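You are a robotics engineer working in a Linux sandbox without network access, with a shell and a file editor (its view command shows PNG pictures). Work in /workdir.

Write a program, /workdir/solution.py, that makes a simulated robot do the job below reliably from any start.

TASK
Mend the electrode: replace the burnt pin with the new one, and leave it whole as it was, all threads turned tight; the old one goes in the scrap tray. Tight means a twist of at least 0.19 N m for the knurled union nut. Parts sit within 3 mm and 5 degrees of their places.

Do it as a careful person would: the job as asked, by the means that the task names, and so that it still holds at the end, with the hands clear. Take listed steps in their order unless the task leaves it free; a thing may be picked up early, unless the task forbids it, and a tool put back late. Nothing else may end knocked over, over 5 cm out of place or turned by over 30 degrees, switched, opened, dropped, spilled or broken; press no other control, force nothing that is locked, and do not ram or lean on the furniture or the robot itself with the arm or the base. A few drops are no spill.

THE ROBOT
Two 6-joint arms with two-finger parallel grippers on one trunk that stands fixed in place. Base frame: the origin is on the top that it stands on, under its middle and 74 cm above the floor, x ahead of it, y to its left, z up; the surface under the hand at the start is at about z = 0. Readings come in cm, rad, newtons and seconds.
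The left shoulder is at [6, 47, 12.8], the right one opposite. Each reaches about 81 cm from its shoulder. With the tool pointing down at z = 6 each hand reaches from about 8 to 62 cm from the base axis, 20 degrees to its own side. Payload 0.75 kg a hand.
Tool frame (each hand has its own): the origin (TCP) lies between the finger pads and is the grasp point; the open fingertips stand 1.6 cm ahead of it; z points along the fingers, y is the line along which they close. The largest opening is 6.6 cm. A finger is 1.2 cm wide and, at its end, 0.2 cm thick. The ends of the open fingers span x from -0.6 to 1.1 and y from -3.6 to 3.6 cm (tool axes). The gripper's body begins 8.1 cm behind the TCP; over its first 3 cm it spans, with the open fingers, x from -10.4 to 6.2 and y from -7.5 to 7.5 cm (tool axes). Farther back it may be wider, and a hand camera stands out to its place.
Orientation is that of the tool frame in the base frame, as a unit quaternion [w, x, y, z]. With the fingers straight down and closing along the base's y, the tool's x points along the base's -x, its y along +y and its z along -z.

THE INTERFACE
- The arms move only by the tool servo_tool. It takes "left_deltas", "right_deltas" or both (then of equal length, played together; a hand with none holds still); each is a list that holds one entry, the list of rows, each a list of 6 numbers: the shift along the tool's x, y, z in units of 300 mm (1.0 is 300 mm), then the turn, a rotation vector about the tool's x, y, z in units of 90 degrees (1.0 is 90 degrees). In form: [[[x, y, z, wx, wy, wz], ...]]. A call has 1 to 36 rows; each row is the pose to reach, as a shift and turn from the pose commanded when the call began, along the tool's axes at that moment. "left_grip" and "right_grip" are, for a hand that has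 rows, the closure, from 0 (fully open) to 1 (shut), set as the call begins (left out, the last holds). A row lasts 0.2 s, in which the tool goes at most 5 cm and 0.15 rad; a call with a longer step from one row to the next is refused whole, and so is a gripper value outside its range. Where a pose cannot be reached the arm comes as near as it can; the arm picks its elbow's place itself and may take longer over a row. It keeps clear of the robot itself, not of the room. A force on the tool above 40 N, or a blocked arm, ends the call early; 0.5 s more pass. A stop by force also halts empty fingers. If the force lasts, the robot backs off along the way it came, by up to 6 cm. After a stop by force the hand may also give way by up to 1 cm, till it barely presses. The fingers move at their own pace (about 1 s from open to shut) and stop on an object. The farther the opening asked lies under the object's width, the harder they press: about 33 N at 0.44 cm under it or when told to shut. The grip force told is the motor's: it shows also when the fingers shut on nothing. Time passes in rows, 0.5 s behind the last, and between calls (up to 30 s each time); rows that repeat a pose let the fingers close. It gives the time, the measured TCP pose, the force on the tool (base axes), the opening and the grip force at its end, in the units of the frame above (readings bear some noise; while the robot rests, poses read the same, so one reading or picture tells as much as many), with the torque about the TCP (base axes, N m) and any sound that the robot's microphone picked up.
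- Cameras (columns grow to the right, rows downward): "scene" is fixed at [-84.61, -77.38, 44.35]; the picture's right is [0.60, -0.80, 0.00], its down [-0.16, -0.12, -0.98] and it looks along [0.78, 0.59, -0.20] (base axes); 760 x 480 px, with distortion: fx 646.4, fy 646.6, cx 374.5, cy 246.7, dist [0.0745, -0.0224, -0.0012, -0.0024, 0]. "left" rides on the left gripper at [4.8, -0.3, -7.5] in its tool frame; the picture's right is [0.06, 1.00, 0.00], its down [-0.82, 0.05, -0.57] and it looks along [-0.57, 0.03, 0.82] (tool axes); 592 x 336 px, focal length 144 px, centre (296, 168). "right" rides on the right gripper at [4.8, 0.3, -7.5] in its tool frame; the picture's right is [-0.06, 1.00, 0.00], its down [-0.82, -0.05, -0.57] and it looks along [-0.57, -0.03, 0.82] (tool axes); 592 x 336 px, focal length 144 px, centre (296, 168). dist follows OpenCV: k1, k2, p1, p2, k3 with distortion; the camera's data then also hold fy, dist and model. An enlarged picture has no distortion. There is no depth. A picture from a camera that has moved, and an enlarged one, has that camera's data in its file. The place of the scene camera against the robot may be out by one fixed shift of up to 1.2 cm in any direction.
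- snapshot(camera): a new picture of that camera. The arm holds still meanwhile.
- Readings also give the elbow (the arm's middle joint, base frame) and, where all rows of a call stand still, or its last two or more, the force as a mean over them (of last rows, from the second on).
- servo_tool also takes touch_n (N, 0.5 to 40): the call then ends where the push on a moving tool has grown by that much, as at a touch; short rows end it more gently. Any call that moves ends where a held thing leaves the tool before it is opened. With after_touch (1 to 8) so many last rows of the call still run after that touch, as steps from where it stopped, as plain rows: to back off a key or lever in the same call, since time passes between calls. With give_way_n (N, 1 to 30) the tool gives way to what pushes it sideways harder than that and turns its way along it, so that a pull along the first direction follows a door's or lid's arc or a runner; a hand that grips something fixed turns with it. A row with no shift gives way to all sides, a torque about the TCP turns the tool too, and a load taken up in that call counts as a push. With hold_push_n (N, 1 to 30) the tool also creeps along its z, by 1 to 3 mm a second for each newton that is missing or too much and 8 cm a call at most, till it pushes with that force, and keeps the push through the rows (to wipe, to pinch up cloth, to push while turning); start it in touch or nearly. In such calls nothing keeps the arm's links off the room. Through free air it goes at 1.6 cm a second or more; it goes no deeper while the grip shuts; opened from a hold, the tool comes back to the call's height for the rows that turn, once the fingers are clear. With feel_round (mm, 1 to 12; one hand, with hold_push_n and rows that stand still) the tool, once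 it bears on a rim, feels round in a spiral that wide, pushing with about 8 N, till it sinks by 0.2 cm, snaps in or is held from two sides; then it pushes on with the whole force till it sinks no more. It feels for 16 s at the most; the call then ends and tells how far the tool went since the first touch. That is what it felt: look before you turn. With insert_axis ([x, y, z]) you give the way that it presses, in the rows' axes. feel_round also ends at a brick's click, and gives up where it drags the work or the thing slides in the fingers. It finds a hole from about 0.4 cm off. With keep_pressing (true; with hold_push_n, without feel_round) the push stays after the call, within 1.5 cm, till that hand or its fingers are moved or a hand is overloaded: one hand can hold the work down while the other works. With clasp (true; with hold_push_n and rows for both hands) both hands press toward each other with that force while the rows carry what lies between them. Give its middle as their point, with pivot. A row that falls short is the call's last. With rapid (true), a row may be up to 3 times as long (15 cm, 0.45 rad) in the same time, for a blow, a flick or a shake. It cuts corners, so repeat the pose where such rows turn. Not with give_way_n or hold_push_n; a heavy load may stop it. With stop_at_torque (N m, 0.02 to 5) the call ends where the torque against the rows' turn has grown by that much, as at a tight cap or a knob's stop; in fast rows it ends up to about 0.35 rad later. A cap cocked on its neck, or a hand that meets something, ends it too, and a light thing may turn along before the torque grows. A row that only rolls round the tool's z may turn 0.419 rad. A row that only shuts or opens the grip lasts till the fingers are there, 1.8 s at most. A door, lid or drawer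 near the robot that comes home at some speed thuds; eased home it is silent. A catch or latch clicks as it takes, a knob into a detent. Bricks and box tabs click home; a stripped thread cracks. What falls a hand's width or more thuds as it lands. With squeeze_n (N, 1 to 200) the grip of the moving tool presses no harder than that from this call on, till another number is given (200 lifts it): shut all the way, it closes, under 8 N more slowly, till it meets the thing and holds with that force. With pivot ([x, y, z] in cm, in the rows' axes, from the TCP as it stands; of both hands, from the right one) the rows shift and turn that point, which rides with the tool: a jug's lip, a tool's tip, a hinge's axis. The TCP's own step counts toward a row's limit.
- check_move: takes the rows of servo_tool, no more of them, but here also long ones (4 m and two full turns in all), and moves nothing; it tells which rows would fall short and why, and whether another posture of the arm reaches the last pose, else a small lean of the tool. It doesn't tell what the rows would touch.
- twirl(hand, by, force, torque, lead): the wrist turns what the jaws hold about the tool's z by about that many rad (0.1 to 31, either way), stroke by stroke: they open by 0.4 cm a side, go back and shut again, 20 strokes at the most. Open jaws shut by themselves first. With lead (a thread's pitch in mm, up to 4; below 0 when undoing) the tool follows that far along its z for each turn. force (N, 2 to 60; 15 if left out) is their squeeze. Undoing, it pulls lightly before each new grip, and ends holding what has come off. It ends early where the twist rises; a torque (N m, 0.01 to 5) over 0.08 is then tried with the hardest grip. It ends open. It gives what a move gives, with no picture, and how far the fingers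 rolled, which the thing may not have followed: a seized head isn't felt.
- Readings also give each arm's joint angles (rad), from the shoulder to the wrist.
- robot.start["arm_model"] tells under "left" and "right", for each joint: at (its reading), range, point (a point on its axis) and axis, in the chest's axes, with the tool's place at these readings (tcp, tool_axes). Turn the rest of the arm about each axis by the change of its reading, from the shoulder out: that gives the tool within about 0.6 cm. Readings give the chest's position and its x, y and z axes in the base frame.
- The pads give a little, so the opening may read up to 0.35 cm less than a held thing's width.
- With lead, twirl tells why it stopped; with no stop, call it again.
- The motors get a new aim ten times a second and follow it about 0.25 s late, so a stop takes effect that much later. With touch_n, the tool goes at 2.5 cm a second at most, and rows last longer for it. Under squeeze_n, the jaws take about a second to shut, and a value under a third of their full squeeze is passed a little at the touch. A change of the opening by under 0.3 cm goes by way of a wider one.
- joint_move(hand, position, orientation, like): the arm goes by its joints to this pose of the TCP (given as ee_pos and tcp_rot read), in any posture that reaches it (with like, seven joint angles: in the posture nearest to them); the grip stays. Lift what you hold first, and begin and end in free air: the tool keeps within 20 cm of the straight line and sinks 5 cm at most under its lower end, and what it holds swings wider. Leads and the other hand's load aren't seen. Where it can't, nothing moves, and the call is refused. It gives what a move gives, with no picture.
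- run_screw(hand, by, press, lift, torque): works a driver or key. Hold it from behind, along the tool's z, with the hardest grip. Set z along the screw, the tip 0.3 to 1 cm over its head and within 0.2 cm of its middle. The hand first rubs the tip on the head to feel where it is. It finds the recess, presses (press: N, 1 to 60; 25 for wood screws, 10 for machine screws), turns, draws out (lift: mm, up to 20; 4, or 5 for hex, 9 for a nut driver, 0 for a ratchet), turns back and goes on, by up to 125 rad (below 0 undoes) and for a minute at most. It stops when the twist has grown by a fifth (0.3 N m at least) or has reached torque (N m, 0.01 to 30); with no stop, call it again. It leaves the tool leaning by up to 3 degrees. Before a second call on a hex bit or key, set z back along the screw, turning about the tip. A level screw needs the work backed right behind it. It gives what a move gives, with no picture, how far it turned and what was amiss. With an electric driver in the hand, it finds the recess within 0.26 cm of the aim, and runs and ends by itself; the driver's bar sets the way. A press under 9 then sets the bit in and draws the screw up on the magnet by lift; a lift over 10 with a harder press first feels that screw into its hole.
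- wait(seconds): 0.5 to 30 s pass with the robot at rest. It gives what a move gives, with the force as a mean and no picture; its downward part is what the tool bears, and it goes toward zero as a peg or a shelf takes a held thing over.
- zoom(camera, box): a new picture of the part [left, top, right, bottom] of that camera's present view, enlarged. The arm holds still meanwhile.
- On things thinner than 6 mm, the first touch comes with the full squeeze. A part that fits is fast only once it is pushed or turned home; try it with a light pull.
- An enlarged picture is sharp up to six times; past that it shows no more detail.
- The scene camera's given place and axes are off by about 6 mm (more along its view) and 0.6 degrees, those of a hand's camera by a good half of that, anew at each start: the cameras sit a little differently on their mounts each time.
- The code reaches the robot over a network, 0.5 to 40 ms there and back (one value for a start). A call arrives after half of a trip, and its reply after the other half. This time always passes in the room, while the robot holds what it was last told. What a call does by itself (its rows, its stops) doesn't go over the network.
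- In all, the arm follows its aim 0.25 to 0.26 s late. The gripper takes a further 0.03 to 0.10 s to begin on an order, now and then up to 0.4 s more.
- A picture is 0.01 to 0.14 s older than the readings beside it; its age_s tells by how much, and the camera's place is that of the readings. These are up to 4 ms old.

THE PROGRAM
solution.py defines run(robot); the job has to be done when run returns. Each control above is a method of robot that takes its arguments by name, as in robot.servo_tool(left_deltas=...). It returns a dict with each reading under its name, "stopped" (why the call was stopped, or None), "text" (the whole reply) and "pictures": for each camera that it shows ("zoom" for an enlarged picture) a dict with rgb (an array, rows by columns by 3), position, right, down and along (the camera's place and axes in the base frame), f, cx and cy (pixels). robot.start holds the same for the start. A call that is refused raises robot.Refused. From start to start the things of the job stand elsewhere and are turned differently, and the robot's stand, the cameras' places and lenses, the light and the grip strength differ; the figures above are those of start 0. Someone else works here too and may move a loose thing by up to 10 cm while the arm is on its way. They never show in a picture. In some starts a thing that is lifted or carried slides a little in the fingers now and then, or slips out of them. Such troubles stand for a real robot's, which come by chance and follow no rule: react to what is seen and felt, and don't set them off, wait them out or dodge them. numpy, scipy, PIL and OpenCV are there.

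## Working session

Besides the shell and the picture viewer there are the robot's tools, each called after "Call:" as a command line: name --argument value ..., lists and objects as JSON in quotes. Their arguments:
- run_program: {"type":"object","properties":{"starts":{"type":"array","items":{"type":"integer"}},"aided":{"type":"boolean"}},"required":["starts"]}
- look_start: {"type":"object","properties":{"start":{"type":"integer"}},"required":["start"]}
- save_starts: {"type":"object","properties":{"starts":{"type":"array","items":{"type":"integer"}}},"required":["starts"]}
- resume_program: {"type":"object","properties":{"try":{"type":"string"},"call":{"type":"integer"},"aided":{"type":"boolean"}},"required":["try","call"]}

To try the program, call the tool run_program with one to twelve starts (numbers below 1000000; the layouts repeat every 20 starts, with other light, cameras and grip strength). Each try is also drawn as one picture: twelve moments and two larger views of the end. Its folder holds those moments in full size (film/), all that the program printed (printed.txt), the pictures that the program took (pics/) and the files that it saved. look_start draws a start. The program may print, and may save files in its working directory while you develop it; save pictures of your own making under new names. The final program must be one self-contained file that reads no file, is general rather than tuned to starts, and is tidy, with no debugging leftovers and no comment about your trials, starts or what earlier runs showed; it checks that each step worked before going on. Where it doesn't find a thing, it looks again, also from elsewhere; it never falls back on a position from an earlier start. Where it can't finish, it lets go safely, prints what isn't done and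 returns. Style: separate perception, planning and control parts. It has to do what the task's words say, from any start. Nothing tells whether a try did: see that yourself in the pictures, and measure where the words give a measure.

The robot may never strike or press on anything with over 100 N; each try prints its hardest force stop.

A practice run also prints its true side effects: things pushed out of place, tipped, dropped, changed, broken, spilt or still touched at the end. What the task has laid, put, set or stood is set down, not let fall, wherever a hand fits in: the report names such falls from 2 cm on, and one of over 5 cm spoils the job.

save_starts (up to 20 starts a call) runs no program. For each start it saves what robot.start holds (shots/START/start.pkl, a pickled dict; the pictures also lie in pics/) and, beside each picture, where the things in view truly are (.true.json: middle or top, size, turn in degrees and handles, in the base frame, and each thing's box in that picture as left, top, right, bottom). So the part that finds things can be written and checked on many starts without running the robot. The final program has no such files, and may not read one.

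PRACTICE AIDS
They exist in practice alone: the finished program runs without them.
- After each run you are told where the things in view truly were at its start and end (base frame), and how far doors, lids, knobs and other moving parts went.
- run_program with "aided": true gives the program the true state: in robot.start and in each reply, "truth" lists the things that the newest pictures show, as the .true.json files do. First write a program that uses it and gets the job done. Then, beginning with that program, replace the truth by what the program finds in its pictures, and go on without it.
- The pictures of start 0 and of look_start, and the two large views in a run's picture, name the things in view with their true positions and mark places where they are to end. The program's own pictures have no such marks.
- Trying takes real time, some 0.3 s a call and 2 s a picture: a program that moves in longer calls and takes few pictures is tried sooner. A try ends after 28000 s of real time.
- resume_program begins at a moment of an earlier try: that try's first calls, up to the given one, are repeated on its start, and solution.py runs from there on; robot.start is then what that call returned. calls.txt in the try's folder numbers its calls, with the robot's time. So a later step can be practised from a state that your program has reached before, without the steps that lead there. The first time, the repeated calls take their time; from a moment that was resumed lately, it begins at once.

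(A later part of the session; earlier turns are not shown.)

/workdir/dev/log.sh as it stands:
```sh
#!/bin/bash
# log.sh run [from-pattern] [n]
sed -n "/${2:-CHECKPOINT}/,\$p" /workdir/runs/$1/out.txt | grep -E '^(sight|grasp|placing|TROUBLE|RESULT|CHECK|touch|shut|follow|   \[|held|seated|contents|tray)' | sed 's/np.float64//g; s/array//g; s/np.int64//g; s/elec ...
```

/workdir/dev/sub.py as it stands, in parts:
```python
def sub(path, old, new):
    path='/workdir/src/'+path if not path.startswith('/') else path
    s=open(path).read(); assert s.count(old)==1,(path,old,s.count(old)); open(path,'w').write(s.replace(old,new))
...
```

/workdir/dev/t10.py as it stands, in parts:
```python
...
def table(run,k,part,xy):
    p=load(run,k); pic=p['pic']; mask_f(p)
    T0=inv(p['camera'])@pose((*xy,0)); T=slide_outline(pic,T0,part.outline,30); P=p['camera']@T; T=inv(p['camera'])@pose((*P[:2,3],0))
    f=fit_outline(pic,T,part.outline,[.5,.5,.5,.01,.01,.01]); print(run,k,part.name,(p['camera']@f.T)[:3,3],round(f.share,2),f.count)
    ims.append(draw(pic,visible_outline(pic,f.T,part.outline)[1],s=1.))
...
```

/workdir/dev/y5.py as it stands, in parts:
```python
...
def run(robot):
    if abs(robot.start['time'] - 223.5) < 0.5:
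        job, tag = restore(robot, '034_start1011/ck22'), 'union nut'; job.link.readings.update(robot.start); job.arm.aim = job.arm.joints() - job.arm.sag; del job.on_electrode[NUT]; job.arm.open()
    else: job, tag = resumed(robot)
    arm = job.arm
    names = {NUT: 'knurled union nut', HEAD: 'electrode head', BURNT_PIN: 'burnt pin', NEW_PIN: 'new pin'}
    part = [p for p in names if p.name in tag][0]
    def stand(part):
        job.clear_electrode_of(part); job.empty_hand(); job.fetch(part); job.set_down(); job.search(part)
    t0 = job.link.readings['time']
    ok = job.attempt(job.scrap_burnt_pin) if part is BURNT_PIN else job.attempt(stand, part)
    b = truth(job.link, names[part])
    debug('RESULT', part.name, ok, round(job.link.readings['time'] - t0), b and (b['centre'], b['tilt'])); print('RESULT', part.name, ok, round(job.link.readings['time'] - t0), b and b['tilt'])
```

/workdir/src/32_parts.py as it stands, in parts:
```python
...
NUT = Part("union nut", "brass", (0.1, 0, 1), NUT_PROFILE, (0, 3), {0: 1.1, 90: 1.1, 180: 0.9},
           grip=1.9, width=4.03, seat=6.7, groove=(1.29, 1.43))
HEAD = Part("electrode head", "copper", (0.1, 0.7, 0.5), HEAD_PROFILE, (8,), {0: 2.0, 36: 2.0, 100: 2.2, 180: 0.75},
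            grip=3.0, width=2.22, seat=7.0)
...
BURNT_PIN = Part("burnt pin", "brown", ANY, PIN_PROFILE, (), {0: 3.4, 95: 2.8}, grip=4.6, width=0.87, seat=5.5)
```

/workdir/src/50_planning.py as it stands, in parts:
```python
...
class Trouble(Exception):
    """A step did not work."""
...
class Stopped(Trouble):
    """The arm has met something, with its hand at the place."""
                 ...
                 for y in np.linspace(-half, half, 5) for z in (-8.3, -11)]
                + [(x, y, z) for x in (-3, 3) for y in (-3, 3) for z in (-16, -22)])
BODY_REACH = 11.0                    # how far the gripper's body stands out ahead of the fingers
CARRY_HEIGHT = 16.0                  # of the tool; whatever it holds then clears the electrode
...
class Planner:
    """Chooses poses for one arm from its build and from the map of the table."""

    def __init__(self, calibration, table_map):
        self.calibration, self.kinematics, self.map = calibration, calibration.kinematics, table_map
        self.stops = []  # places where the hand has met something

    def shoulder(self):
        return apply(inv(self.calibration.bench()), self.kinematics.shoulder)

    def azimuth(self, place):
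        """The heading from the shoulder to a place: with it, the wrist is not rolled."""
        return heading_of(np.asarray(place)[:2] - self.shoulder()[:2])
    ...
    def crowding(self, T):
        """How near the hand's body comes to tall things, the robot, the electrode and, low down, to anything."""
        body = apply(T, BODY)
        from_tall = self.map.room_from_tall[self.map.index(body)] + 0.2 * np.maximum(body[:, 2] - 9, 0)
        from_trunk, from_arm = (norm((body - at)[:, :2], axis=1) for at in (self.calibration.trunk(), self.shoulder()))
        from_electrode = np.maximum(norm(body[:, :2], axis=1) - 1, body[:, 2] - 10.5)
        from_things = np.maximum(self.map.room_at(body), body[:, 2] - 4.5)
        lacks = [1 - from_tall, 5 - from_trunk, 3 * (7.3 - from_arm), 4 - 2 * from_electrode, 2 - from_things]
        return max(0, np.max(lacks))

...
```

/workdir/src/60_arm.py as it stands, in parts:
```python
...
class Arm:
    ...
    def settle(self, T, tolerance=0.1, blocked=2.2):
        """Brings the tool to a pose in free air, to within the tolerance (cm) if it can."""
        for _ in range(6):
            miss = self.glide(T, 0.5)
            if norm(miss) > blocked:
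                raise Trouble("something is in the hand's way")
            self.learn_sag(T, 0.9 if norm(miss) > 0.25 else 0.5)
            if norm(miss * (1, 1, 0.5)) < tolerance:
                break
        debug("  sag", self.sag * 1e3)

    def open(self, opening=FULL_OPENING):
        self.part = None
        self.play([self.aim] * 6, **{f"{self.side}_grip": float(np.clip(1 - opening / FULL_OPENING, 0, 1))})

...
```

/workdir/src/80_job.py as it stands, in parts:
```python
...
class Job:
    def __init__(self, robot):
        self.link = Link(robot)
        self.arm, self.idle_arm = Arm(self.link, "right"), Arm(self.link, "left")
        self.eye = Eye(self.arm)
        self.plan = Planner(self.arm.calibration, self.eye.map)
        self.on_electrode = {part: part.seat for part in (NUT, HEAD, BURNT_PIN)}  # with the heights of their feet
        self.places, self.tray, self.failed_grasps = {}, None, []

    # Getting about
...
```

```bash
cd /workdir; dev/log.sh 044_start269 "pic" 44 | grep -v "^follow\|^placing"; grep -B3 "TROUBLE" runs/044_start269/out.txt | grep glide; echo; dev/log.sh 045_start260 pic 40 | cut -c1-200; grep -B3 "TROUBLE some" runs/045_start260/out.txt | grep glide
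```

```text
sight nut (([ 3.49, 14.36,  2.12]), 90, (0.79))
grasp 6.546 [ 2.45 14.34  3.12] turn 42.158 lean 0.0 open 6.6
shut 1.73
held nut 0.359 0.541 [0.   0.   1.55]
sight nut (([  7.39, -11.29,   1.97]), 90, (0.79))
grasp 3.548 [  8.95 -10.1    2.6 ] turn -9.033 lean -35.0 open 6.6
shut 4.05
held nut 0.85 0.825 [0.  0.  0.2]
TROUBLE something is in the hand's way 319.4
held nut 0.85 0.807 [0.   0.   0.35]
TROUBLE something is in the hand's way 334.6
held nut 0.832 0.843 [0.  0.  0.2]
TROUBLE something is in the hand's way 349.9
held nut 0.869 0.82 [0.   0.   0.35]
TROUBLE something is in the hand's way 365.1
held nut 0.85 0.847 [0.   0.   0.35]
TROUBLE something is in the hand's way 380.4
held nut 0.86 0.843 [0.  0.  0.2]
TROUBLE something is in the hand's way 395.6
held nut 0.832 0.86 [0.  0.  0.2]
TROUBLE something is in the hand's way 410.9
held nut 0.824 0.877 [0.  0.  0.2]
sight nut (([-11.04,  -2.04,   0.01]), 0, (0.97))
grasp 0.5 [-11.    -1.84   1.91] turn 0.004 lean 0.0 open 6.6
shut 4.02
held nut 0.688 0.729 [0.   0.   0.35]
glide [-10.09  -3.39   3.24] miss [0.5  1.43 2.26] [ 4.57  0.28 -1.23]
glide [-11.07  -2.39   3.24] miss [0.31 1.4  2.15] [ 4.32  0.5  -0.99]
glide [-11.07  -2.39   3.24] miss [0.42 1.33 2.13] [ 4.17  0.59 -1.51]
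glide [-11.07  -2.39   3.24] miss [0.19 1.41 2.14] [ 4.38  0.43 -0.66]
glide [-11.07  -2.39   3.24] miss [0.49 1.31 2.11] [ 4.32  0.28 -1.38]
glide [-11.07  -2.39   3.24] miss [0.42 1.36 2.05] [ 3.86  0.39 -1.26]
glide [-11.07  -2.39   3.24] miss [0.38 1.29 2.02] [ 3.87  0.53 -1.55]

sight new pin (([-2.57,  0.98,  0.91]), 95, (0.88))
grasp 10.546 [-5.22  0.46  1.96] turn 97.095 lean 24.0 open 3.0
placing 95 24 -0.0 -7.509 [ 32. -26.   0.]
follow new pin [-2.52  1.07  0.95] 0.327 0.066
TROUBLE the new pin is no longer where it was 358.8
sight new pin (([-2.59,  0.92,  0.91]), 95, (0.88))
grasp 10.638 [-4.7   0.52  1.72] turn -82.591 lean -18.0 open 3.0
placing 95 -18 155.0 -7.36 [ 27. -24.   0.]
follow new pin [-2.44  0.61  0.97] 0.793 0.928
TROUBLE something is in the hand's way 378.1
sight new pin (([-2.57,  0.92,  0.93]), 95, (0.89))
grasp 10.676 [-6.15  0.25  1.55] turn 95.141 lean -35.0 open 6.6
placing 0 53 0 -3.597 [ 40. -21.   0.]
follow new pin [-2.49  0.59  0.84] 0.837 0.977
   [189 servo_tool] None | right hand out of reach, approached as far as the arm can: row 1 (row 1: the arm would meet the robot's body; short by 0.6 cm and 0.0 rad)
TROUBLE the right arm fell short of its goal 397.5
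   [191 servo_tool] stopped in row 15 (right hand): the arm was blocked (hand on the robot's body); the commanded pose is now the measured one | stopped in row 15 (right 
TROUBLE the right arm met something and stopped 410.6
   [194 servo_tool] None | right hand out of reach, approached as far as the arm can: row 7 (row 7: the arm would meet the robot's body; short by 0.1 cm and 0.105 rad)
   [195 servo_tool] None | right hand out of reach, approached as far as the arm can: row 1 (row 1: the arm would meet the robot's body; short by 0.2 cm and 0.105 rad)
   [196 servo_tool] None | right hand out of reach, approached as far as the arm can: row 1 (row 1: the arm would meet the robot's body; short by 0.2 cm and 0.105 rad)
sight new pin (([-2.61,  0.94,  0.92]), 95, (0.87))
grasp 12.112 [-4.72  0.54  1.72] turn -82.546 lean -18.0 open 3.0
placing 95 -18 155.0 -7.81 [ 27. -24.   0.]
follow new pin [-2.44  0.63  0.93] 0.86 0.862
follow new pin [-2.47  0.71  1.25] 0.844 0.834
   [217 servo_tool] stopped in row 4 (right hand): the arm was blocked (hand on something outside); the commanded pose is now the measured one | stopped in row 4 (right h
TROUBLE the right arm met something and stopped 451.1
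sight new pin (([-2.57,  0.86,  0.94]), 95, (0.85))
grasp 12.24 [-6.16  0.24  1.55] turn 94.359 lean -35.0 open 6.6
placing 0 53 0 -5.675 [ 38. -20.   0.]
   [225 servo_tool] None | right hand out of reach, approached as far as the arm can: row 9 (row 9: the arm would meet the robot's body; short by 0.7 cm and 0.052 rad)
   [226 servo_tool] None | right hand out of reach, approached as far as the arm can: row 1 (row 1: the arm would meet the robot's body; short by 0.6 cm and 0.035 rad)
   [227 servo_tool] None | right hand out of reach, approached as far as the arm can: row 1 (row 1: the arm would meet the robot's body; short by 0.6 cm and 0.035 rad)
TROUBLE the right arm fell short of its goal 464.4
   [229 servo_tool] None | right hand out of reach, approached as far as the arm can: row 6 (row 6: the arm would meet the robot's body; short by 0.1 cm and 0.07 rad)
   [230 servo_tool] None | right hand out of reach, approached as far as the arm can: row 1 (row 1: the arm would meet the robot's body; short by 0.2 cm and 0.105 rad)
   [231 servo_tool] None | right hand out of reach, approached as far as the arm can: row 1 (row 1: the arm would meet the robot's body; short by 0.2 cm and 0.105 rad)
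sight new pin (([-2.59,  0.97,  0.93]), 95, (0.87))
grasp 12.095 [-5.24  0.45  1.96] turn 96.932 lean 24.0 open 3.0
glide [-4.57  0.39  2.87] miss [-0.96  0.1   0.65] [0.35 0.81 0.31]
```

```bash
cd /workdir; python3 - <<'E'
exec(open('dev/sub.py').read())
sub('60_arm.py','''                raise Trouble("something is in the hand's way")''','''                raise Stopped("something is in the hand's way", T[:3, 3])''')
sub('50_planning.py','''                + [(x, y, z) for x in (-3, 3) for y in (-3, 3) for z in (-16, -22)])''',
'''                + [(x, y, z) for x in (-3, 3) for y in (-3, 3) for z in (-16, -22)]
                + [(x, y, z) for x in (-1.5, 1.5) for y in (-5, -3, 3, 5) for z in (-3.5, -6)])''')
sub('50_planning.py','''    """Chooses poses for one arm from its build and from the map of the table."""

    def __init__(self, calibration, table_map):
''','''    """Chooses poses for one arm from its build, the map of the table and what sits on the electrode."""

    def __init__(self, calibration, table_map, on_electrode):
''')
sub('50_planning.py','''        self.stops = []''','''        self.on_electrode = on_electrode
        self.stops = []''')
sub('50_planning.py','''body[:, 2] - 10.5)''','''body[:, 2] - (10.5 if self.on_electrode else 6.8))''')
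sub('80_job.py','''        self.plan = Planner(self.arm.calibration, self.eye.map)
        self.on_electrode = {part: part.seat for part in (NUT, HEAD, BURNT_PIN)}  # with the heights of their feet
''','''        self.on_electrode = {part: part.seat for part in (NUT, HEAD, BURNT_PIN)}  # with the heights of their feet
        self.plan = Planner(self.arm.calibration, self.eye.map, self.on_electrode)
''')
sub('/workdir/dev/y5.py','''    arm = job.arm
''','''    arm = job.arm; job.plan.on_electrode = job.on_electrode
''')
E
dev/build.sh dev/y5.py
```

```text
(no output)
```

Call:
resume_program --try "035_start260" --call 157 --aided true

```text
start 260: the program ran to its end; ended at 441 s after 67 calls; force stops 0; side effects: nutw nut on the floor; nutw burnt was dropped, not set down; picture: runs/046_start260/film.png
truly, at the start (base frame, cm): new pin middle [18.1, -18.8, 2.9], turned -78.0 degrees; electrode head middle [8.0, -10.0, 8.4], turned -90.0 degrees; knurled union nut middle [8.0, -10.0, 7.7], turned -90.0 degrees; burnt pin middle [8.0, -10.0, 8.4], turned -90.0 degrees; pin stand middle [7.5, -26.5, 1.0], turned -90.0 degrees
truly, at the end (base frame, cm): new pin middle [2.5, -9.8, 1.2], turned -47.0 degrees; electrode head middle [8.9, -22.1, 1.5], turned -109.0 degrees; knurled union nut middle [-3.2, 175.7, -73.0], turned -9.0 degrees; burnt pin middle [-1.9, -8.1, 0.7], turned -85.0 degrees; scrap tray top [8.5, 12.5, 0.4], turned -87.0 degrees; pin stand middle [7.5, -26.5, 1.0], turned -90.0 degrees; scrap tray middle [8.5, 12.5, 1.5], turned -87.0 degrees; leaflet middle [33.1, -1.4, 13.3], turned -91.0 degrees
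Trouble: the new pin is no longer where it was.
Trouble: something is in the hand's way.
Trouble: the right arm fell short of its goal.
Trouble: the right arm met something and stopped.
Trouble: the right arm fell short of its goal.
Trouble: the right arm fell short of its goal.
Trouble: the right arm fell short of its goal.
Trouble: the right arm fell short of its goal.
Trouble: the right arm fell short of its goal.
Trouble: the right arm fell short of its goal.
RESULT new pin False 96 110
```

Call:
resume_program --try "035_start266" --call 150 --aided true

```text
start 266: the program ran to its end; ended at 503 s after 102 calls; force stops 0; side effects: nutw nut on the floor; nutw burnt was dropped, not set down; picture: runs/047_start266/film.png
truly, at the start (base frame, cm): new pin middle [21.6, -22.5, 2.9], turned -117.0 degrees; electrode head middle [13.0, -10.0, 8.4], turned -90.0 degrees; knurled union nut middle [13.0, -10.0, 7.7], turned -90.0 degrees; burnt pin middle [13.0, -10.0, 8.4], turned -90.0 degrees; scrap tray top [13.5, 12.5, 0.4], turned -87.0 degrees; pin stand middle [12.5, -26.5, 1.0], turned -90.0 degrees; leaflet middle [40.9, -10.7, 13.3], turned -84.0 degrees
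truly, at the end (base frame, cm): new pin middle [21.2, -29.9, 2.9], turned -162.0 degrees; electrode head middle [24.3, -6.3, 1.3], turned -90.0 degrees; burnt pin middle [28.6, -11.0, 0.7], turned -111.0 degrees; scrap tray top [13.5, 12.5, 0.4], turned -87.0 degrees; pin stand middle [12.5, -26.5, 1.0], turned -90.0 degrees; leaflet middle [40.9, -10.7, 13.3], turned -84.0 degrees
RESULT new pin True 181 0
```

Call:
resume_program --try "035_start262" --call 131 --aided true

```text
start 262: the program ran to its end; ended at 1184 s after 487 calls; force stops 0; side effects: nutw burnt was dropped, not set down; picture: runs/048_start262/film.png
truly, at the start (base frame, cm): new pin middle [22.8, -8.3, 2.9], turned 165.0 degrees; electrode head middle [13.0, -10.0, 8.4], turned -90.0 degrees; knurled union nut middle [13.0, -10.0, 7.7], turned -90.0 degrees; burnt pin middle [13.0, -10.0, 8.4], turned -90.0 degrees; scrap tray top [13.5, 12.5, 0.4], turned -87.0 degrees; leaflet middle [40.8, -8.4, 13.3], turned -91.0 degrees; pin stand middle [12.5, -26.5, 1.0], turned -90.0 degrees
truly, at the end (base frame, cm): new pin middle [27.0, -13.9, 0.7], turned 87.0 degrees; electrode head middle [0.4, -13.5, 1.3], turned 56.0 degrees; knurled union nut middle [29.2, -5.9, 1.0], turned -148.0 degrees; burnt pin middle [16.9, -7.4, 2.6], turned -89.0 degrees; scrap tray top [13.5, 12.5, 0.4], turned -87.0 degrees; leaflet middle [41.1, -8.5, 13.3], turned -91.0 degrees; scrap tray middle [13.5, 12.5, 1.5], turned -87.0 degrees; pin stand middle [12.5, -26.5, 1.0], turned -90.0 degrees
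Trouble: the burnt pin was not found.
Trouble: the burnt pin was not found.
Trouble: the burnt pin was not found.
Trouble: the burnt pin was not found.
Trouble: the burnt pin was not found.
Trouble: the burnt pin was not found.
Trouble: the burnt pin was not found.
Trouble: the burnt pin was not found.
Trouble: the burnt pin was not found.
Trouble: the burnt pin was not found.
RESULT burnt pin False 893 40
```

Call:
resume_program --try "035_start272" --call 145 --aided true

```text
start 272: the program ran to its end; ended at 444 s after 64 calls; force stops 0; side effects: nutw nut on the floor; picture: runs/049_start272/film.png
truly, at the start (base frame, cm): new pin middle [8.0, -26.1, 2.9], turned 164.0 degrees; electrode head middle [23.0, 0.0, 8.4], turned -90.0 degrees; knurled union nut middle [23.0, 0.0, 7.7], turned -90.0 degrees; burnt pin middle [23.0, 0.0, 8.4], turned -90.0 degrees; scrap tray top [23.5, 22.5, 0.4], turned -87.0 degrees; pin stand middle [22.5, -16.5, 1.0], turned -90.0 degrees; leaflet middle [47.7, -12.4, 13.3], turned -82.0 degrees; scrap tray middle [23.5, 22.5, 1.5], turned -87.0 degrees
truly, at the end (base frame, cm): new pin middle [8.0, -26.1, 2.9], turned 164.0 degrees; electrode head middle [14.3, -8.5, 1.3], turned 142.0 degrees; knurled union nut middle [60.0, 33.1, -71.9], turned 9.0 degrees; burnt pin middle [23.3, 22.0, 1.1], turned 159.0 degrees; scrap tray top [23.5, 22.5, 0.4], turned -87.0 degrees; scrap tray middle [23.5, 22.5, 1.5], turned -87.0 degrees; pin stand middle [22.5, -16.5, 1.0], turned -90.0 degrees; leaflet middle [47.9, -12.4, 13.3], turned -81.0 degrees
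Trouble: the burnt pin is not on the electrode.
Trouble: a place is out of the arm's reach.
RESULT burnt pin True 113 95
```

Call:
resume_program --try "035_start268" --call 90 --aided true

```text
start 268: the program ran to its end; ended at 419 s after 112 calls; force stops 0; side effects: none; picture: runs/050_start268/film.png
truly, at the start (base frame, cm): new pin middle [11.5, -4.1, 2.9], turned 36.0 degrees; electrode head middle [23.0, -10.0, 8.4], turned -90.0 degrees; knurled union nut middle [23.0, -10.0, 7.7], turned -90.0 degrees; burnt pin middle [23.0, -10.0, 8.4], turned -90.0 degrees; scrap tray top [23.5, 12.5, 0.4], turned -87.0 degrees; scrap tray middle [23.5, 12.5, 1.5], turned -87.0 degrees; leaflet middle [48.9, -14.6, 13.3], turned -105.0 degrees; pin stand middle [22.5, -26.5, 1.0], turned -90.0 degrees
truly, at the end (base frame, cm): new pin middle [11.5, -4.1, 2.9], turned 36.0 degrees; electrode head middle [23.0, -10.0, 8.4], turned -13.0 degrees; knurled union nut middle [13.2, -20.2, 1.0], turned 65.0 degrees; burnt pin middle [23.0, -10.0, 8.4], turned -89.0 degrees; scrap tray top [23.5, 12.5, 0.4], turned -87.0 degrees; pin stand middle [22.5, -26.5, 1.0], turned -90.0 degrees; leaflet middle [48.9, -14.6, 13.3], turned -105.0 degrees; scrap tray middle [23.5, 12.5, 1.5], turned -87.0 degrees
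Trouble: the union nut slipped out of the fingers.
RESULT union nut True 193 0
```

Call:
resume_program --try "035_start270" --call 82 --aided true

```text
start 270: the program ran to its end; ended at 436 s after 127 calls; force stops 0; side effects: none; picture: runs/051_start270/film.png
truly, at the start (base frame, cm): new pin middle [24.4, -2.3, 2.9], turned -67.0 degrees; electrode head middle [18.0, -10.0, 8.4], turned -90.0 degrees; knurled union nut middle [18.0, -10.0, 7.7], turned -90.0 degrees; burnt pin middle [18.0, -10.0, 8.4], turned -90.0 degrees; scrap tray top [18.5, 12.5, 0.4], turned -87.0 degrees; leaflet middle [44.2, -3.2, 13.3], turned -105.0 degrees; scrap tray middle [18.5, 12.5, 1.5], turned -87.0 degrees; pin stand middle [17.5, -26.5, 1.0], turned -90.0 degrees
truly, at the end (base frame, cm): new pin middle [24.4, -2.3, 2.9], turned -67.0 degrees; electrode head middle [18.0, -10.0, 8.4], turned -86.0 degrees; knurled union nut middle [8.1, -21.2, 1.0], turned -168.0 degrees; burnt pin middle [18.0, -10.0, 8.4], turned -92.0 degrees; scrap tray top [18.5, 12.5, 0.4], turned -87.0 degrees; pin stand middle [17.5, -26.5, 1.0], turned -90.0 degrees; scrap tray middle [18.5, 12.5, 1.5], turned -87.0 degrees; leaflet middle [44.2, -3.2, 13.3], turned -105.0 degrees
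Trouble: the union nut slipped out of the fingers.
RESULT union nut True 230 0
```

```bash
cd /workdir; ls; ls src dev; wc -l src/*
```

```text
__pycache__
dev
pics
runs
shots
solution.py
src
start0
dev:
ba.pkl
build.sh
dbg.py
e1.py
e2.py
e3.py
explib.py
kin.py
lib.py
log.sh
mk.sh
mont.py
pick.py
release.py
res.py
sheet.py
sol_019.py
sub.py
t1.py
t10.py
t11.py
t12.py
t13.py
t2.py
t3.py
t4.py
t5.py
t6.py
t7.py
t8.py
t9.py
u1.py
u2.py
u3.py
u4.py
u5.py
v1.py
v10.py
v11.py
v12.py
v13.py
v2.py
v3.py
v4.py
v5.py
v6.py
v7.py
v8.py
v9.py
vis0.py
x0.py
x1.py
x2.py
x3.py
x4.py
x5.py
x6.py
x7.py
x8.py
x9.py
y1.py
y2.py
y3.py
y4.py
y5.py

src:
00_head.py
10_geometry.py
20_edges.py
30_models.py
32_parts.py
35_finding.py
40_calibration.py
50_planning.py
60_arm.py
70_eye.py
80_job.py
90_run.py
    7 src/00_head.py
  154 src/10_geometry.py
  182 src/20_edges.py
   56 src/30_models.py
  100 src/32_parts.py
  279 src/35_finding.py
   86 src/40_calibration.py
  303 src/50_planning.py
  181 src/60_arm.py
   97 src/70_eye.py
  478 src/80_job.py
   17 src/90_run.py
 1940 total
```

```bash
cd /workdir; cat src/00_head.py src/10_geometry.py src/20_edges.py src/30_models.py
```

```text
"""Mends the nut welder's lower electrode: nut off, head off, burnt pin out, and back with the new pin."""

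from dataclasses import dataclass

import cv2
import numpy as np
from scipy.spatial.transform import Rotation


# --------------------------------------------------------------------------------------------------
# Geometry
# --------------------------------------------------------------------------------------------------

inv = np.linalg.inv
norm = np.linalg.norm
UP = np.array([0.0, 0.0, 1.0])
AXIS = np.zeros(3)  # the origin of the bench frame: the table under the electrode


def unit(v):
    return np.asarray(v, float) / (norm(v) + 1e-12)


def rotation(rotvec):
    return cv2.Rodrigues(np.asarray(rotvec, float))[0]


def rotvec_of(R):
    return Rotation.from_matrix(R).as_rotvec()


def pose(position=(0, 0, 0), R=np.eye(3)):
    T = np.eye(4)
    T[:3, :3], T[:3, 3] = R, position
    return T


def twist(x):
    """The pose for a shift x[:3] and a rotation vector x[3:]."""
    return pose(x[:3], rotation(x[3:6]))


def untwist(T):
    return np.r_[T[:3, 3], rotvec_of(T[:3, :3])]


def apply(T, points):
    return np.asarray(points, float) @ T[:3, :3].T + T[:3, 3]


def shifted(T, shift):
    return pose(T[:3, 3] + shift, T[:3, :3])


def difference(A, B):
    """Shift and rotation vector, in the outer frame, that lead from A to B."""
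    return np.r_[B[:3, 3] - A[:3, 3], rotvec_of(B[:3, :3] @ A[:3, :3].T)]


def between(A, B, share):
    d = difference(A, B) * share
    return pose(A[:3, 3] + d[:3], rotation(d[3:]) @ A[:3, :3])


def turn_onto(a, b):
    """The smallest rotation that takes direction a to direction b."""
    axis = np.cross(unit(a), unit(b))
    if norm(axis) < 1e-9 and np.dot(a, b) < 0:
        return rotation(np.pi * unit(np.cross(a, (0.6, 0.8, 0.1))))
    return rotation(unit(axis) * np.arctan2(norm(axis), unit(a) @ unit(b)))


def angle_between(a, b):
    return np.degrees(np.arccos(np.clip(unit(a) @ unit(b), -1, 1)))


def heading_of(v):
    return np.degrees(np.arctan2(v[1], v[0]))


def direction(heading):
    return np.array([np.cos(np.radians(heading)), np.sin(np.radians(heading)), 0.0])


def wrap(degrees):
    return (degrees + 180.0) % 360.0 - 180.0


def hand_down(position, heading, lean=0.0):
    """Tool pose with the fingers down, the camera facing the heading and the tips leant that way."""
    R = rotation(UP * np.radians(heading)) @ rotation((0, -np.radians(lean), 0)) @ np.diag([-1.0, 1, -1])
    return pose(position, R)


class Kinematics:
    """The arm as its maker describes it: six joints, in the base frame."""

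    JOINTS = [0, 1, 3, 4, 5, 6]

    def __init__(self, model, chest):
        self.at = np.array(model["at"])[self.JOINTS]
        self.limits = np.array(model["range"])[self.JOINTS]
        self.points = apply(chest, np.array(model["point"])[self.JOINTS])
        self.axes = np.array([chest[:3, :3] @ unit(model["axis"][j]) for j in self.JOINTS])
        u, _, v = np.linalg.svd(np.array(model["tool_axes"]).T)
        self.tool = chest @ pose(model["tcp"], u @ v)
        self.shoulder, elbow, wrist = self.points[[1, 2, 4]]
        self.reach = norm(elbow - self.shoulder) + norm(wrist - elbow)
        self.hand_length = norm(self.tool[:3, 3] - wrist)

    def chain(self, q):
        """Tool pose, and each joint's point and axis."""
        T, points, axes = np.eye(4), [], []
        for point, axis, angle in zip(self.points, self.axes, q - self.at):
            points.append(apply(T, point))
            axes.append(T[:3, :3] @ axis)
            R = rotation(axis * angle)
            T = T @ pose(point - R @ point, R)
        return T @ self.tool, np.array(points), np.array(axes)

    def forward(self, q):
        return self.chain(q)[0]

    def allows(self, q, margin=0.06):
        return q is not None and bool(np.all((q > self.limits[:, 0] + margin) & (q < self.limits[:, 1] - margin)))

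    def step(self, q, change, damping):
        """The change of the angles q that shifts and turns the tool by a little."""
        T, points, axes = self.chain(q)
        weight = np.array([1, 1, 1, 20, 20, 20.0])
        J = np.c_[np.cross(axes, T[:3, 3] - points), axes] * weight
        return np.linalg.solve(J @ J.T + damping * np.eye(6), J @ (change * weight))

    def placed(self, q, position, back=0.0):
        """The angles q, the first three changed so that a point behind the tool's origin gets to a position."""
        q = np.array(q, float)
        for _ in range(25):
            T, points, axes = self.chain(q)
            point = T[:3, 3] - back * T[:3, 2]
            if norm(position - point) < 1e-4:
                return q
            step = np.linalg.solve(np.cross(axes[:3], point - points[:3]).T, position - point)
            q[:3] += step * min(1.0, 0.4 / np.abs(step).max())
        return None

    def inverse(self, T):
        """The joint angles that reach T with the elbow up and the forearm rolled least, or None."""
        wrist = apply(T, (0, 0, -self.hand_length))
        seed = np.r_[np.radians(heading_of(wrist - self.shoulder)), self.at[1:3], 0, 0, 0]
        q = self.placed(seed, wrist, self.hand_length) if norm(wrist - self.shoulder) < self.reach else None
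        if q is None:
            return None
        straight, _, axes = self.chain(q)
        basis = np.array([axes[3], axes[4], np.cross(axes[3], axes[4])])
        M = basis @ T[:3, :3] @ straight[:3, :3].T @ basis.T
        sense = -np.sign(M[2, 0]) or 1.0
        q[3:] = (np.arctan2(sense * M[1, 0], -sense * M[2, 0]), sense * np.arccos(np.clip(M[0, 0], -1, 1)),
                 np.arctan2(sense * M[0, 1], sense * M[0, 2]) * np.sign(axes[3] @ axes[5]))
        for _ in range(4):
            q += self.step(q, difference(self.forward(q), T), damping=0.1)
        return q


# --------------------------------------------------------------------------------------------------
# Perception: pictures, and fitting outlines to their edges
# --------------------------------------------------------------------------------------------------

# What the inside of an outline has more of than its outside: brightness, redness, yellowness.
BRIGHT, DARK, RED, GREY, YELLOW, ANY = (1, 0, 0), (-1, 0, 0), (0, 1, 0), (0, -1, 0), (0, 0, 1), (0, 0, 0)


class Picture:
    """A picture with its pinhole data. Reported is the camera's pose as the robot gives it; camera is
    its true pose in the bench frame, and table the tones of the bare table, once these are known."""

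    def __init__(self, data):
        self.rgb = np.asarray(data["rgb"])[..., :3]
        self.height, self.width = self.rgb.shape[:2]
        self.f, self.centre = float(data["f"]), np.array([data["cx"], data["cy"]]) - 0.5
        u, _, v = np.linalg.svd(np.array([data["right"], data["down"], data["along"]], float).T)
        self.reported = pose(data["position"], u @ v)
        log = np.log(cv2.GaussianBlur(self.rgb.astype(np.float32), (0, 0), 0.8) + 12)
        self.tones = np.dstack([log.mean(2), 2 * (log[..., 0] - log[..., 1]), log[..., 1] - log[..., 2]])
        self.masked = np.zeros((self.height, self.width), np.uint8)
        self.camera, self.table = self.reported, None

    def project(self, points):
        """Pixels of points given in the camera's frame."""
        return points[..., :2] / np.maximum(points[..., 2:], 0.1) * self.f + self.centre

    def rays(self, pixels):
        flat = (np.asarray(pixels, float) - self.centre) / self.f
        return np.concatenate([flat, np.ones_like(flat[..., :1])], -1)

    def on_level(self, pixels, height):
        """Where the pixels' rays meet a level plane."""
        rays = self.rays(pixels) @ self.camera[:3, :3].T
        return self.camera[:3, 3] + rays * (height - self.camera[2, 3]) / np.minimum(rays[..., 2:], -1e-3)

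    def pixels_of(self, points):
        """Pixels of points given in the bench frame."""
        return self.project(apply(inv(self.camera), points))

    def sample(self, pixels, image=None):
        grid = np.asarray(pixels, np.float32)
        return cv2.remap(self.tones if image is None else image, grid[..., 0], grid[..., 1],
                         cv2.INTER_LINEAR, borderMode=cv2.BORDER_REPLICATE)

    def shows(self, pixels):
        x, y = np.round(np.clip(pixels, -9, 9999)).astype(int).T
        inside = (x > 2) & (x < self.width - 3) & (y > 2) & (y < self.height - 3)
        inside[inside] = self.masked[y[inside], x[inside]] == 0
        return inside

    def enclosed(self, points):
        """The pixels that points, given in the camera's frame, enclose."""
        hull = cv2.convexHull(np.round(self.project(points)).astype(np.int32))
        return cv2.polylines(cv2.fillConvexPoly(np.zeros_like(self.masked), hull, 1), [hull], True, 1, 6)

    def mask(self, points):
        self.masked |= self.enclosed(points)


# An outline is an array of rows: point, tangent, outward direction, contrast (three numbers each).

def segment(a, b, outward, contrast, count):
    a, b = np.array(a, float), np.array(b, float)
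    points = a + np.linspace(0.08, 0.92, count)[:, None] * (b - a)
    return np.c_[points, np.tile(np.r_[unit(b - a), outward, contrast], (count, 1))]


def circle(radius, z, contrast, count=40, centre=(0, 0)):
    angle = (np.arange(count) + 0.5) * 2 * np.pi / count
    x, y, zero = np.cos(angle), np.sin(angle), np.zeros(count)
    return np.c_[radius * x + centre[0], radius * y + centre[1], zero + z, -y, x, zero, x, y, zero,
                 np.tile(contrast, (count, 1))]


def behind_cylinders(points, eye, cylinders):
    """Which points the upright cylinders (radius, foot, top) round the z axis hide from the eye."""
    hidden, way = np.zeros(len(points), bool), eye - points
    rise = np.where(np.abs(way[:, 2]) < 1e-6, 1e-6, way[:, 2])
    nearest = -(points[:, :2] * way[:, :2]).sum(1) / ((way[:, :2] ** 2).sum(1) + 1e-9)
    for radius, foot, top in cylinders:
        first, last = np.sort(np.clip((np.array([[foot], [top]]) - points[:, 2]) / rise, 0, 1), axis=0)
        closest = points[:, :2] + np.clip(nearest, first, last)[:, None] * way[:, :2]
        hidden |= (norm(closest, axis=1) < radius) & (last - first > 1e-4)
    return hidden


def behind_box(points, eye, low, high):
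    way = eye - points + 1e-9
    a, b = (np.array(low) - points) / way, (np.array(high) - points) / way
    return np.maximum(np.minimum(a, b).max(1), 1e-4) < np.maximum(a, b).min(1)


def project_outline(picture, T, outline):
    """Pixels and outward normals of an outline whose frame has the pose T in the camera's."""
    pixels, ahead, out = (picture.project(apply(T, outline[:, :3] + 0.01 * step))
                          for step in (0, outline[:, 3:6], outline[:, 6:9]))
    tangent = ahead - pixels
    normal = np.c_[-tangent[:, 1], tangent[:, 0]] / (norm(tangent, axis=1)[:, None] + 1e-12)
    return pixels, normal * np.where((normal * (out - pixels)).sum(1) < 0, -1, 1)[:, None]


def find_edges(picture, pixels, normals, contrast, reach):
    """The clearest edge of the right contrast within reach along each normal, and where there is one."""
    steps = np.arange(-reach - 2.0, reach + 3.0)
    across = pixels[:, None] + steps[None, :, None] * normals[:, None]
    tangent = np.c_[normals[:, 1], -normals[:, 0]][:, None]
    profile = sum(picture.sample(across + k * tangent) for k in (-1.5, 0, 1.5)) / 3
    slope = (profile[:, :-2] - profile[:, 2:]) / 2
    signed = np.abs(contrast).sum(1)[:, None] > 0
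    strength = np.where(signed, (slope * contrast[:, None]).sum(2), norm(slope, axis=2))
    before, middle, after, steps = strength[:, :-2], strength[:, 1:-1], strength[:, 2:], steps[2:-2]
    merit = np.minimum(middle, 0.12) * np.exp(-0.5 * (steps / (0.7 * reach)) ** 2)
    merit[(middle < before) | (middle <= after) | (middle < 0.015)] = 0
    best = (np.arange(len(pixels)), merit.argmax(1))
    bend = np.minimum(before[best] - 2 * middle[best] + after[best], -1e-6)
    offset = steps[best[1]] + np.clip(0.5 * (before[best] - after[best]) / bend, -0.5, 0.5)
    return pixels + offset[:, None] * normals, merit[best] > 0


def visible_outline(picture, T, model):
    outline = model(inv(T)[:3, 3])
    pixels, normals = project_outline(picture, T, outline)
    shown = picture.shows(pixels)
    return outline[shown], pixels[shown], normals[shown]


def slide_outline(picture, T, model, reach, variants=(np.eye(4),), clip=0.03):
    """Coarse search: turns the view of a model, in its variants, to where its outline meets most edges."""
    tones = cv2.GaussianBlur(picture.tones, (0, 0), 1.5) * np.float32(1 / 8)
    slopes = [np.pad(cv2.Sobel(tones, -1, dx, 1 - dx) * (picture.masked == 0)[..., None],
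                     ((reach, reach), (reach, reach), (0, 0))) for dx in (1, 0)]
    best = (-np.inf, T)
    for variant in variants:
        outline, pixels, normals = visible_outline(picture, T @ variant, model)
        score = np.zeros((reach + 1, reach + 1))
        for (x, y), normal, contrast in zip(np.round(pixels).astype(int), normals, outline[:, 9:]):
            window = np.s_[y:y + 2 * reach + 1:2, x:x + 2 * reach + 1:2]
            slope = slopes[0][window] * normal[0] + slopes[1][window] * normal[1]
            score += np.clip(-slope @ contrast if contrast.any() else norm(slope, axis=2) - 0.01, -clip, clip)
        if len(outline) and score.max() > best[0]:
            row, column = np.unravel_index(score.argmax(), score.shape)
            middle = pixels.mean(0)
            turn = turn_onto(picture.rays(middle), picture.rays(middle + 2 * np.array([column, row]) - reach))
            best = (score.max(), pose(R=turn) @ T @ variant)
    return best[1]


@dataclass
class Fit:
    """A model's pose in the camera's frame, how well the edges fix it, and the share of them found."""
    T: np.ndarray
    information: np.ndarray
    share: float
    count: int


def fit_outline(picture, T, model, spread, reaches=(10, 6, 4, 3), expected=None):
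    """Fits a model's pose to the edges. It stays near the expected pose within the spread (cm, rad)."""
    expected = T if expected is None else expected
    prior, information, share, count = np.diag(np.asarray(spread, float) ** -2), np.zeros((6, 6)), 0.0, 0
    for reach in reaches:
        outline, pixels, normals = visible_outline(picture, T, model)
        if len(outline) < 8:
            return Fit(T, np.zeros((6, 6)), 0.0, 0)
        edges, found = find_edges(picture, pixels, normals, outline[:, 9:], reach)
        points, edges, normals = outline[found, :3], edges[found], normals[found]
        for _ in range(4):
            seen = apply(T, points)
            miss = ((picture.project(seen) - edges) * normals).sum(1)
            pull = np.c_[normals, -(normals * seen[:, :2]).sum(1) / seen[:, 2]] * (picture.f / seen[:, 2:])
            pull = pull @ T[:3, :3]
            J = np.c_[pull, np.cross(points, pull)]
            weight = 1 / (1 + (miss / (0.25 * reach)) ** 2)
            information = J.T @ (J * weight[:, None])
            gradient = J.T @ (weight * miss) + prior @ untwist(inv(expected) @ T)
            T = T @ twist(-np.linalg.solve(information + prior, gradient))
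        count = int((np.abs(miss) < np.maximum(1.0, 0.06 * picture.f / seen[:, 2])).sum())
        share = count / len(outline)
    return Fit(T, information, share, count)


# --------------------------------------------------------------------------------------------------
# Perception: what the things look like
# --------------------------------------------------------------------------------------------------

def finger_outline(opening):
    """Both fingertips in the tool's frame."""
    rows = []
    for side in (-1, 1):
        near, far = (np.array([x, side * (opening / 2 - 0.02), 1.6]) for x in (0.86, -0.145))
        outer = near + (0, side * 0.16, 0)
        rows += [segment(near, far, (0, -side, 0), DARK, 10),
                 segment(far, far + (-0.72, side * 0.21, -2), (0, -side, 0), DARK, 12),
                 segment(outer, outer + (0.37, side * 0.94, -2), (1, 0, 0), DARK, 12)]
    return np.vstack(rows)


def finger_hulls(opening):
    """For each finger, points in the tool's frame that enclose it."""
    shape = np.array([[0.9, -0.05, 1.65], [-0.2, -0.05, 1.65], [0.9, 0.25, 1.65], [1.7, 2.6, -3.0],
                      [-1.9, 0.3, -3.0], [1.7, 9.0, -3.0], [-3.0, 0.3, -7.0], [0.0, 9.0, -7.0]])
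    return [(shape + (0, opening / 2, 0)) * (1, side, 1) for side in (-1, 1)]


def top_outline(half, top, bevel, eye, contrast, count, near_sides):
    """The upper edges of a box with bevelled edges; those of the sides that face the eye only on request."""
    rows = [np.zeros((0, 12))]
    for axis in (0, 1):
        for side in (-1, 1):
            outward, along = side * np.eye(3)[axis], np.eye(3)[1 - axis] * (half[1 - axis] - bevel)
            middle = outward * (half[axis] - bevel) + (0, 0, top - bevel)
            if near_sides or side * eye[axis] < half[axis]:
                rim = unit(np.cross(along, eye - middle))
                middle = middle + bevel * (rim * np.sign(rim @ outward) if side * eye[axis] < half[axis] else outward)
                rows.append(segment(middle - along, middle + along, outward, contrast, count))
    return np.vstack(rows)


def welder_outline(eye):
    plate = top_outline((4.2, 7.5), 1.0, 0.17, eye, BRIGHT, 24, True)
    block = top_outline((2.16, 4.45), 3.98, 0.07, eye, RED, 24, False)
    washers = np.vstack([circle(0.642, 4.07, GREY, 16, (0, y)) for y in (-3.19, 3.19)])
    way = eye - washers[:, :3]
    rows = np.vstack([plate, block, washers[(washers[:, 6:9] * way).sum(1) > -0.35 * way[:, 2]]])
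    points = rows[:, :3]
    hidden = behind_cylinders(points, eye, [(1.6, 4, 7), (2.25, 6.7, 9.3), (1.3, 8, 9.7), (0.7, 9, 11.2)])
    hidden |= behind_box(points, eye, (-2.05, -4.35, 1.1), (2.05, 4.35, 3.9))
    hidden |= behind_box(points, eye, (-1.5, -7.2, 1.8), (1.5, -4.6, 3.1))
    return rows[~hidden]


def assembled_outline(eye):
    nut, head = circle(2.044, 8.64, ANY), circle(1.198, 9.62, ANY, 32)
    rows = np.vstack([nut[nut[:, 6:9] @ eye < 0], head])
    return np.vstack([welder_outline(eye), rows[~behind_cylinders(rows[:, :3], eye, [(1.15, 8, 9.6), (0.7, 9, 11.2)])]])
```

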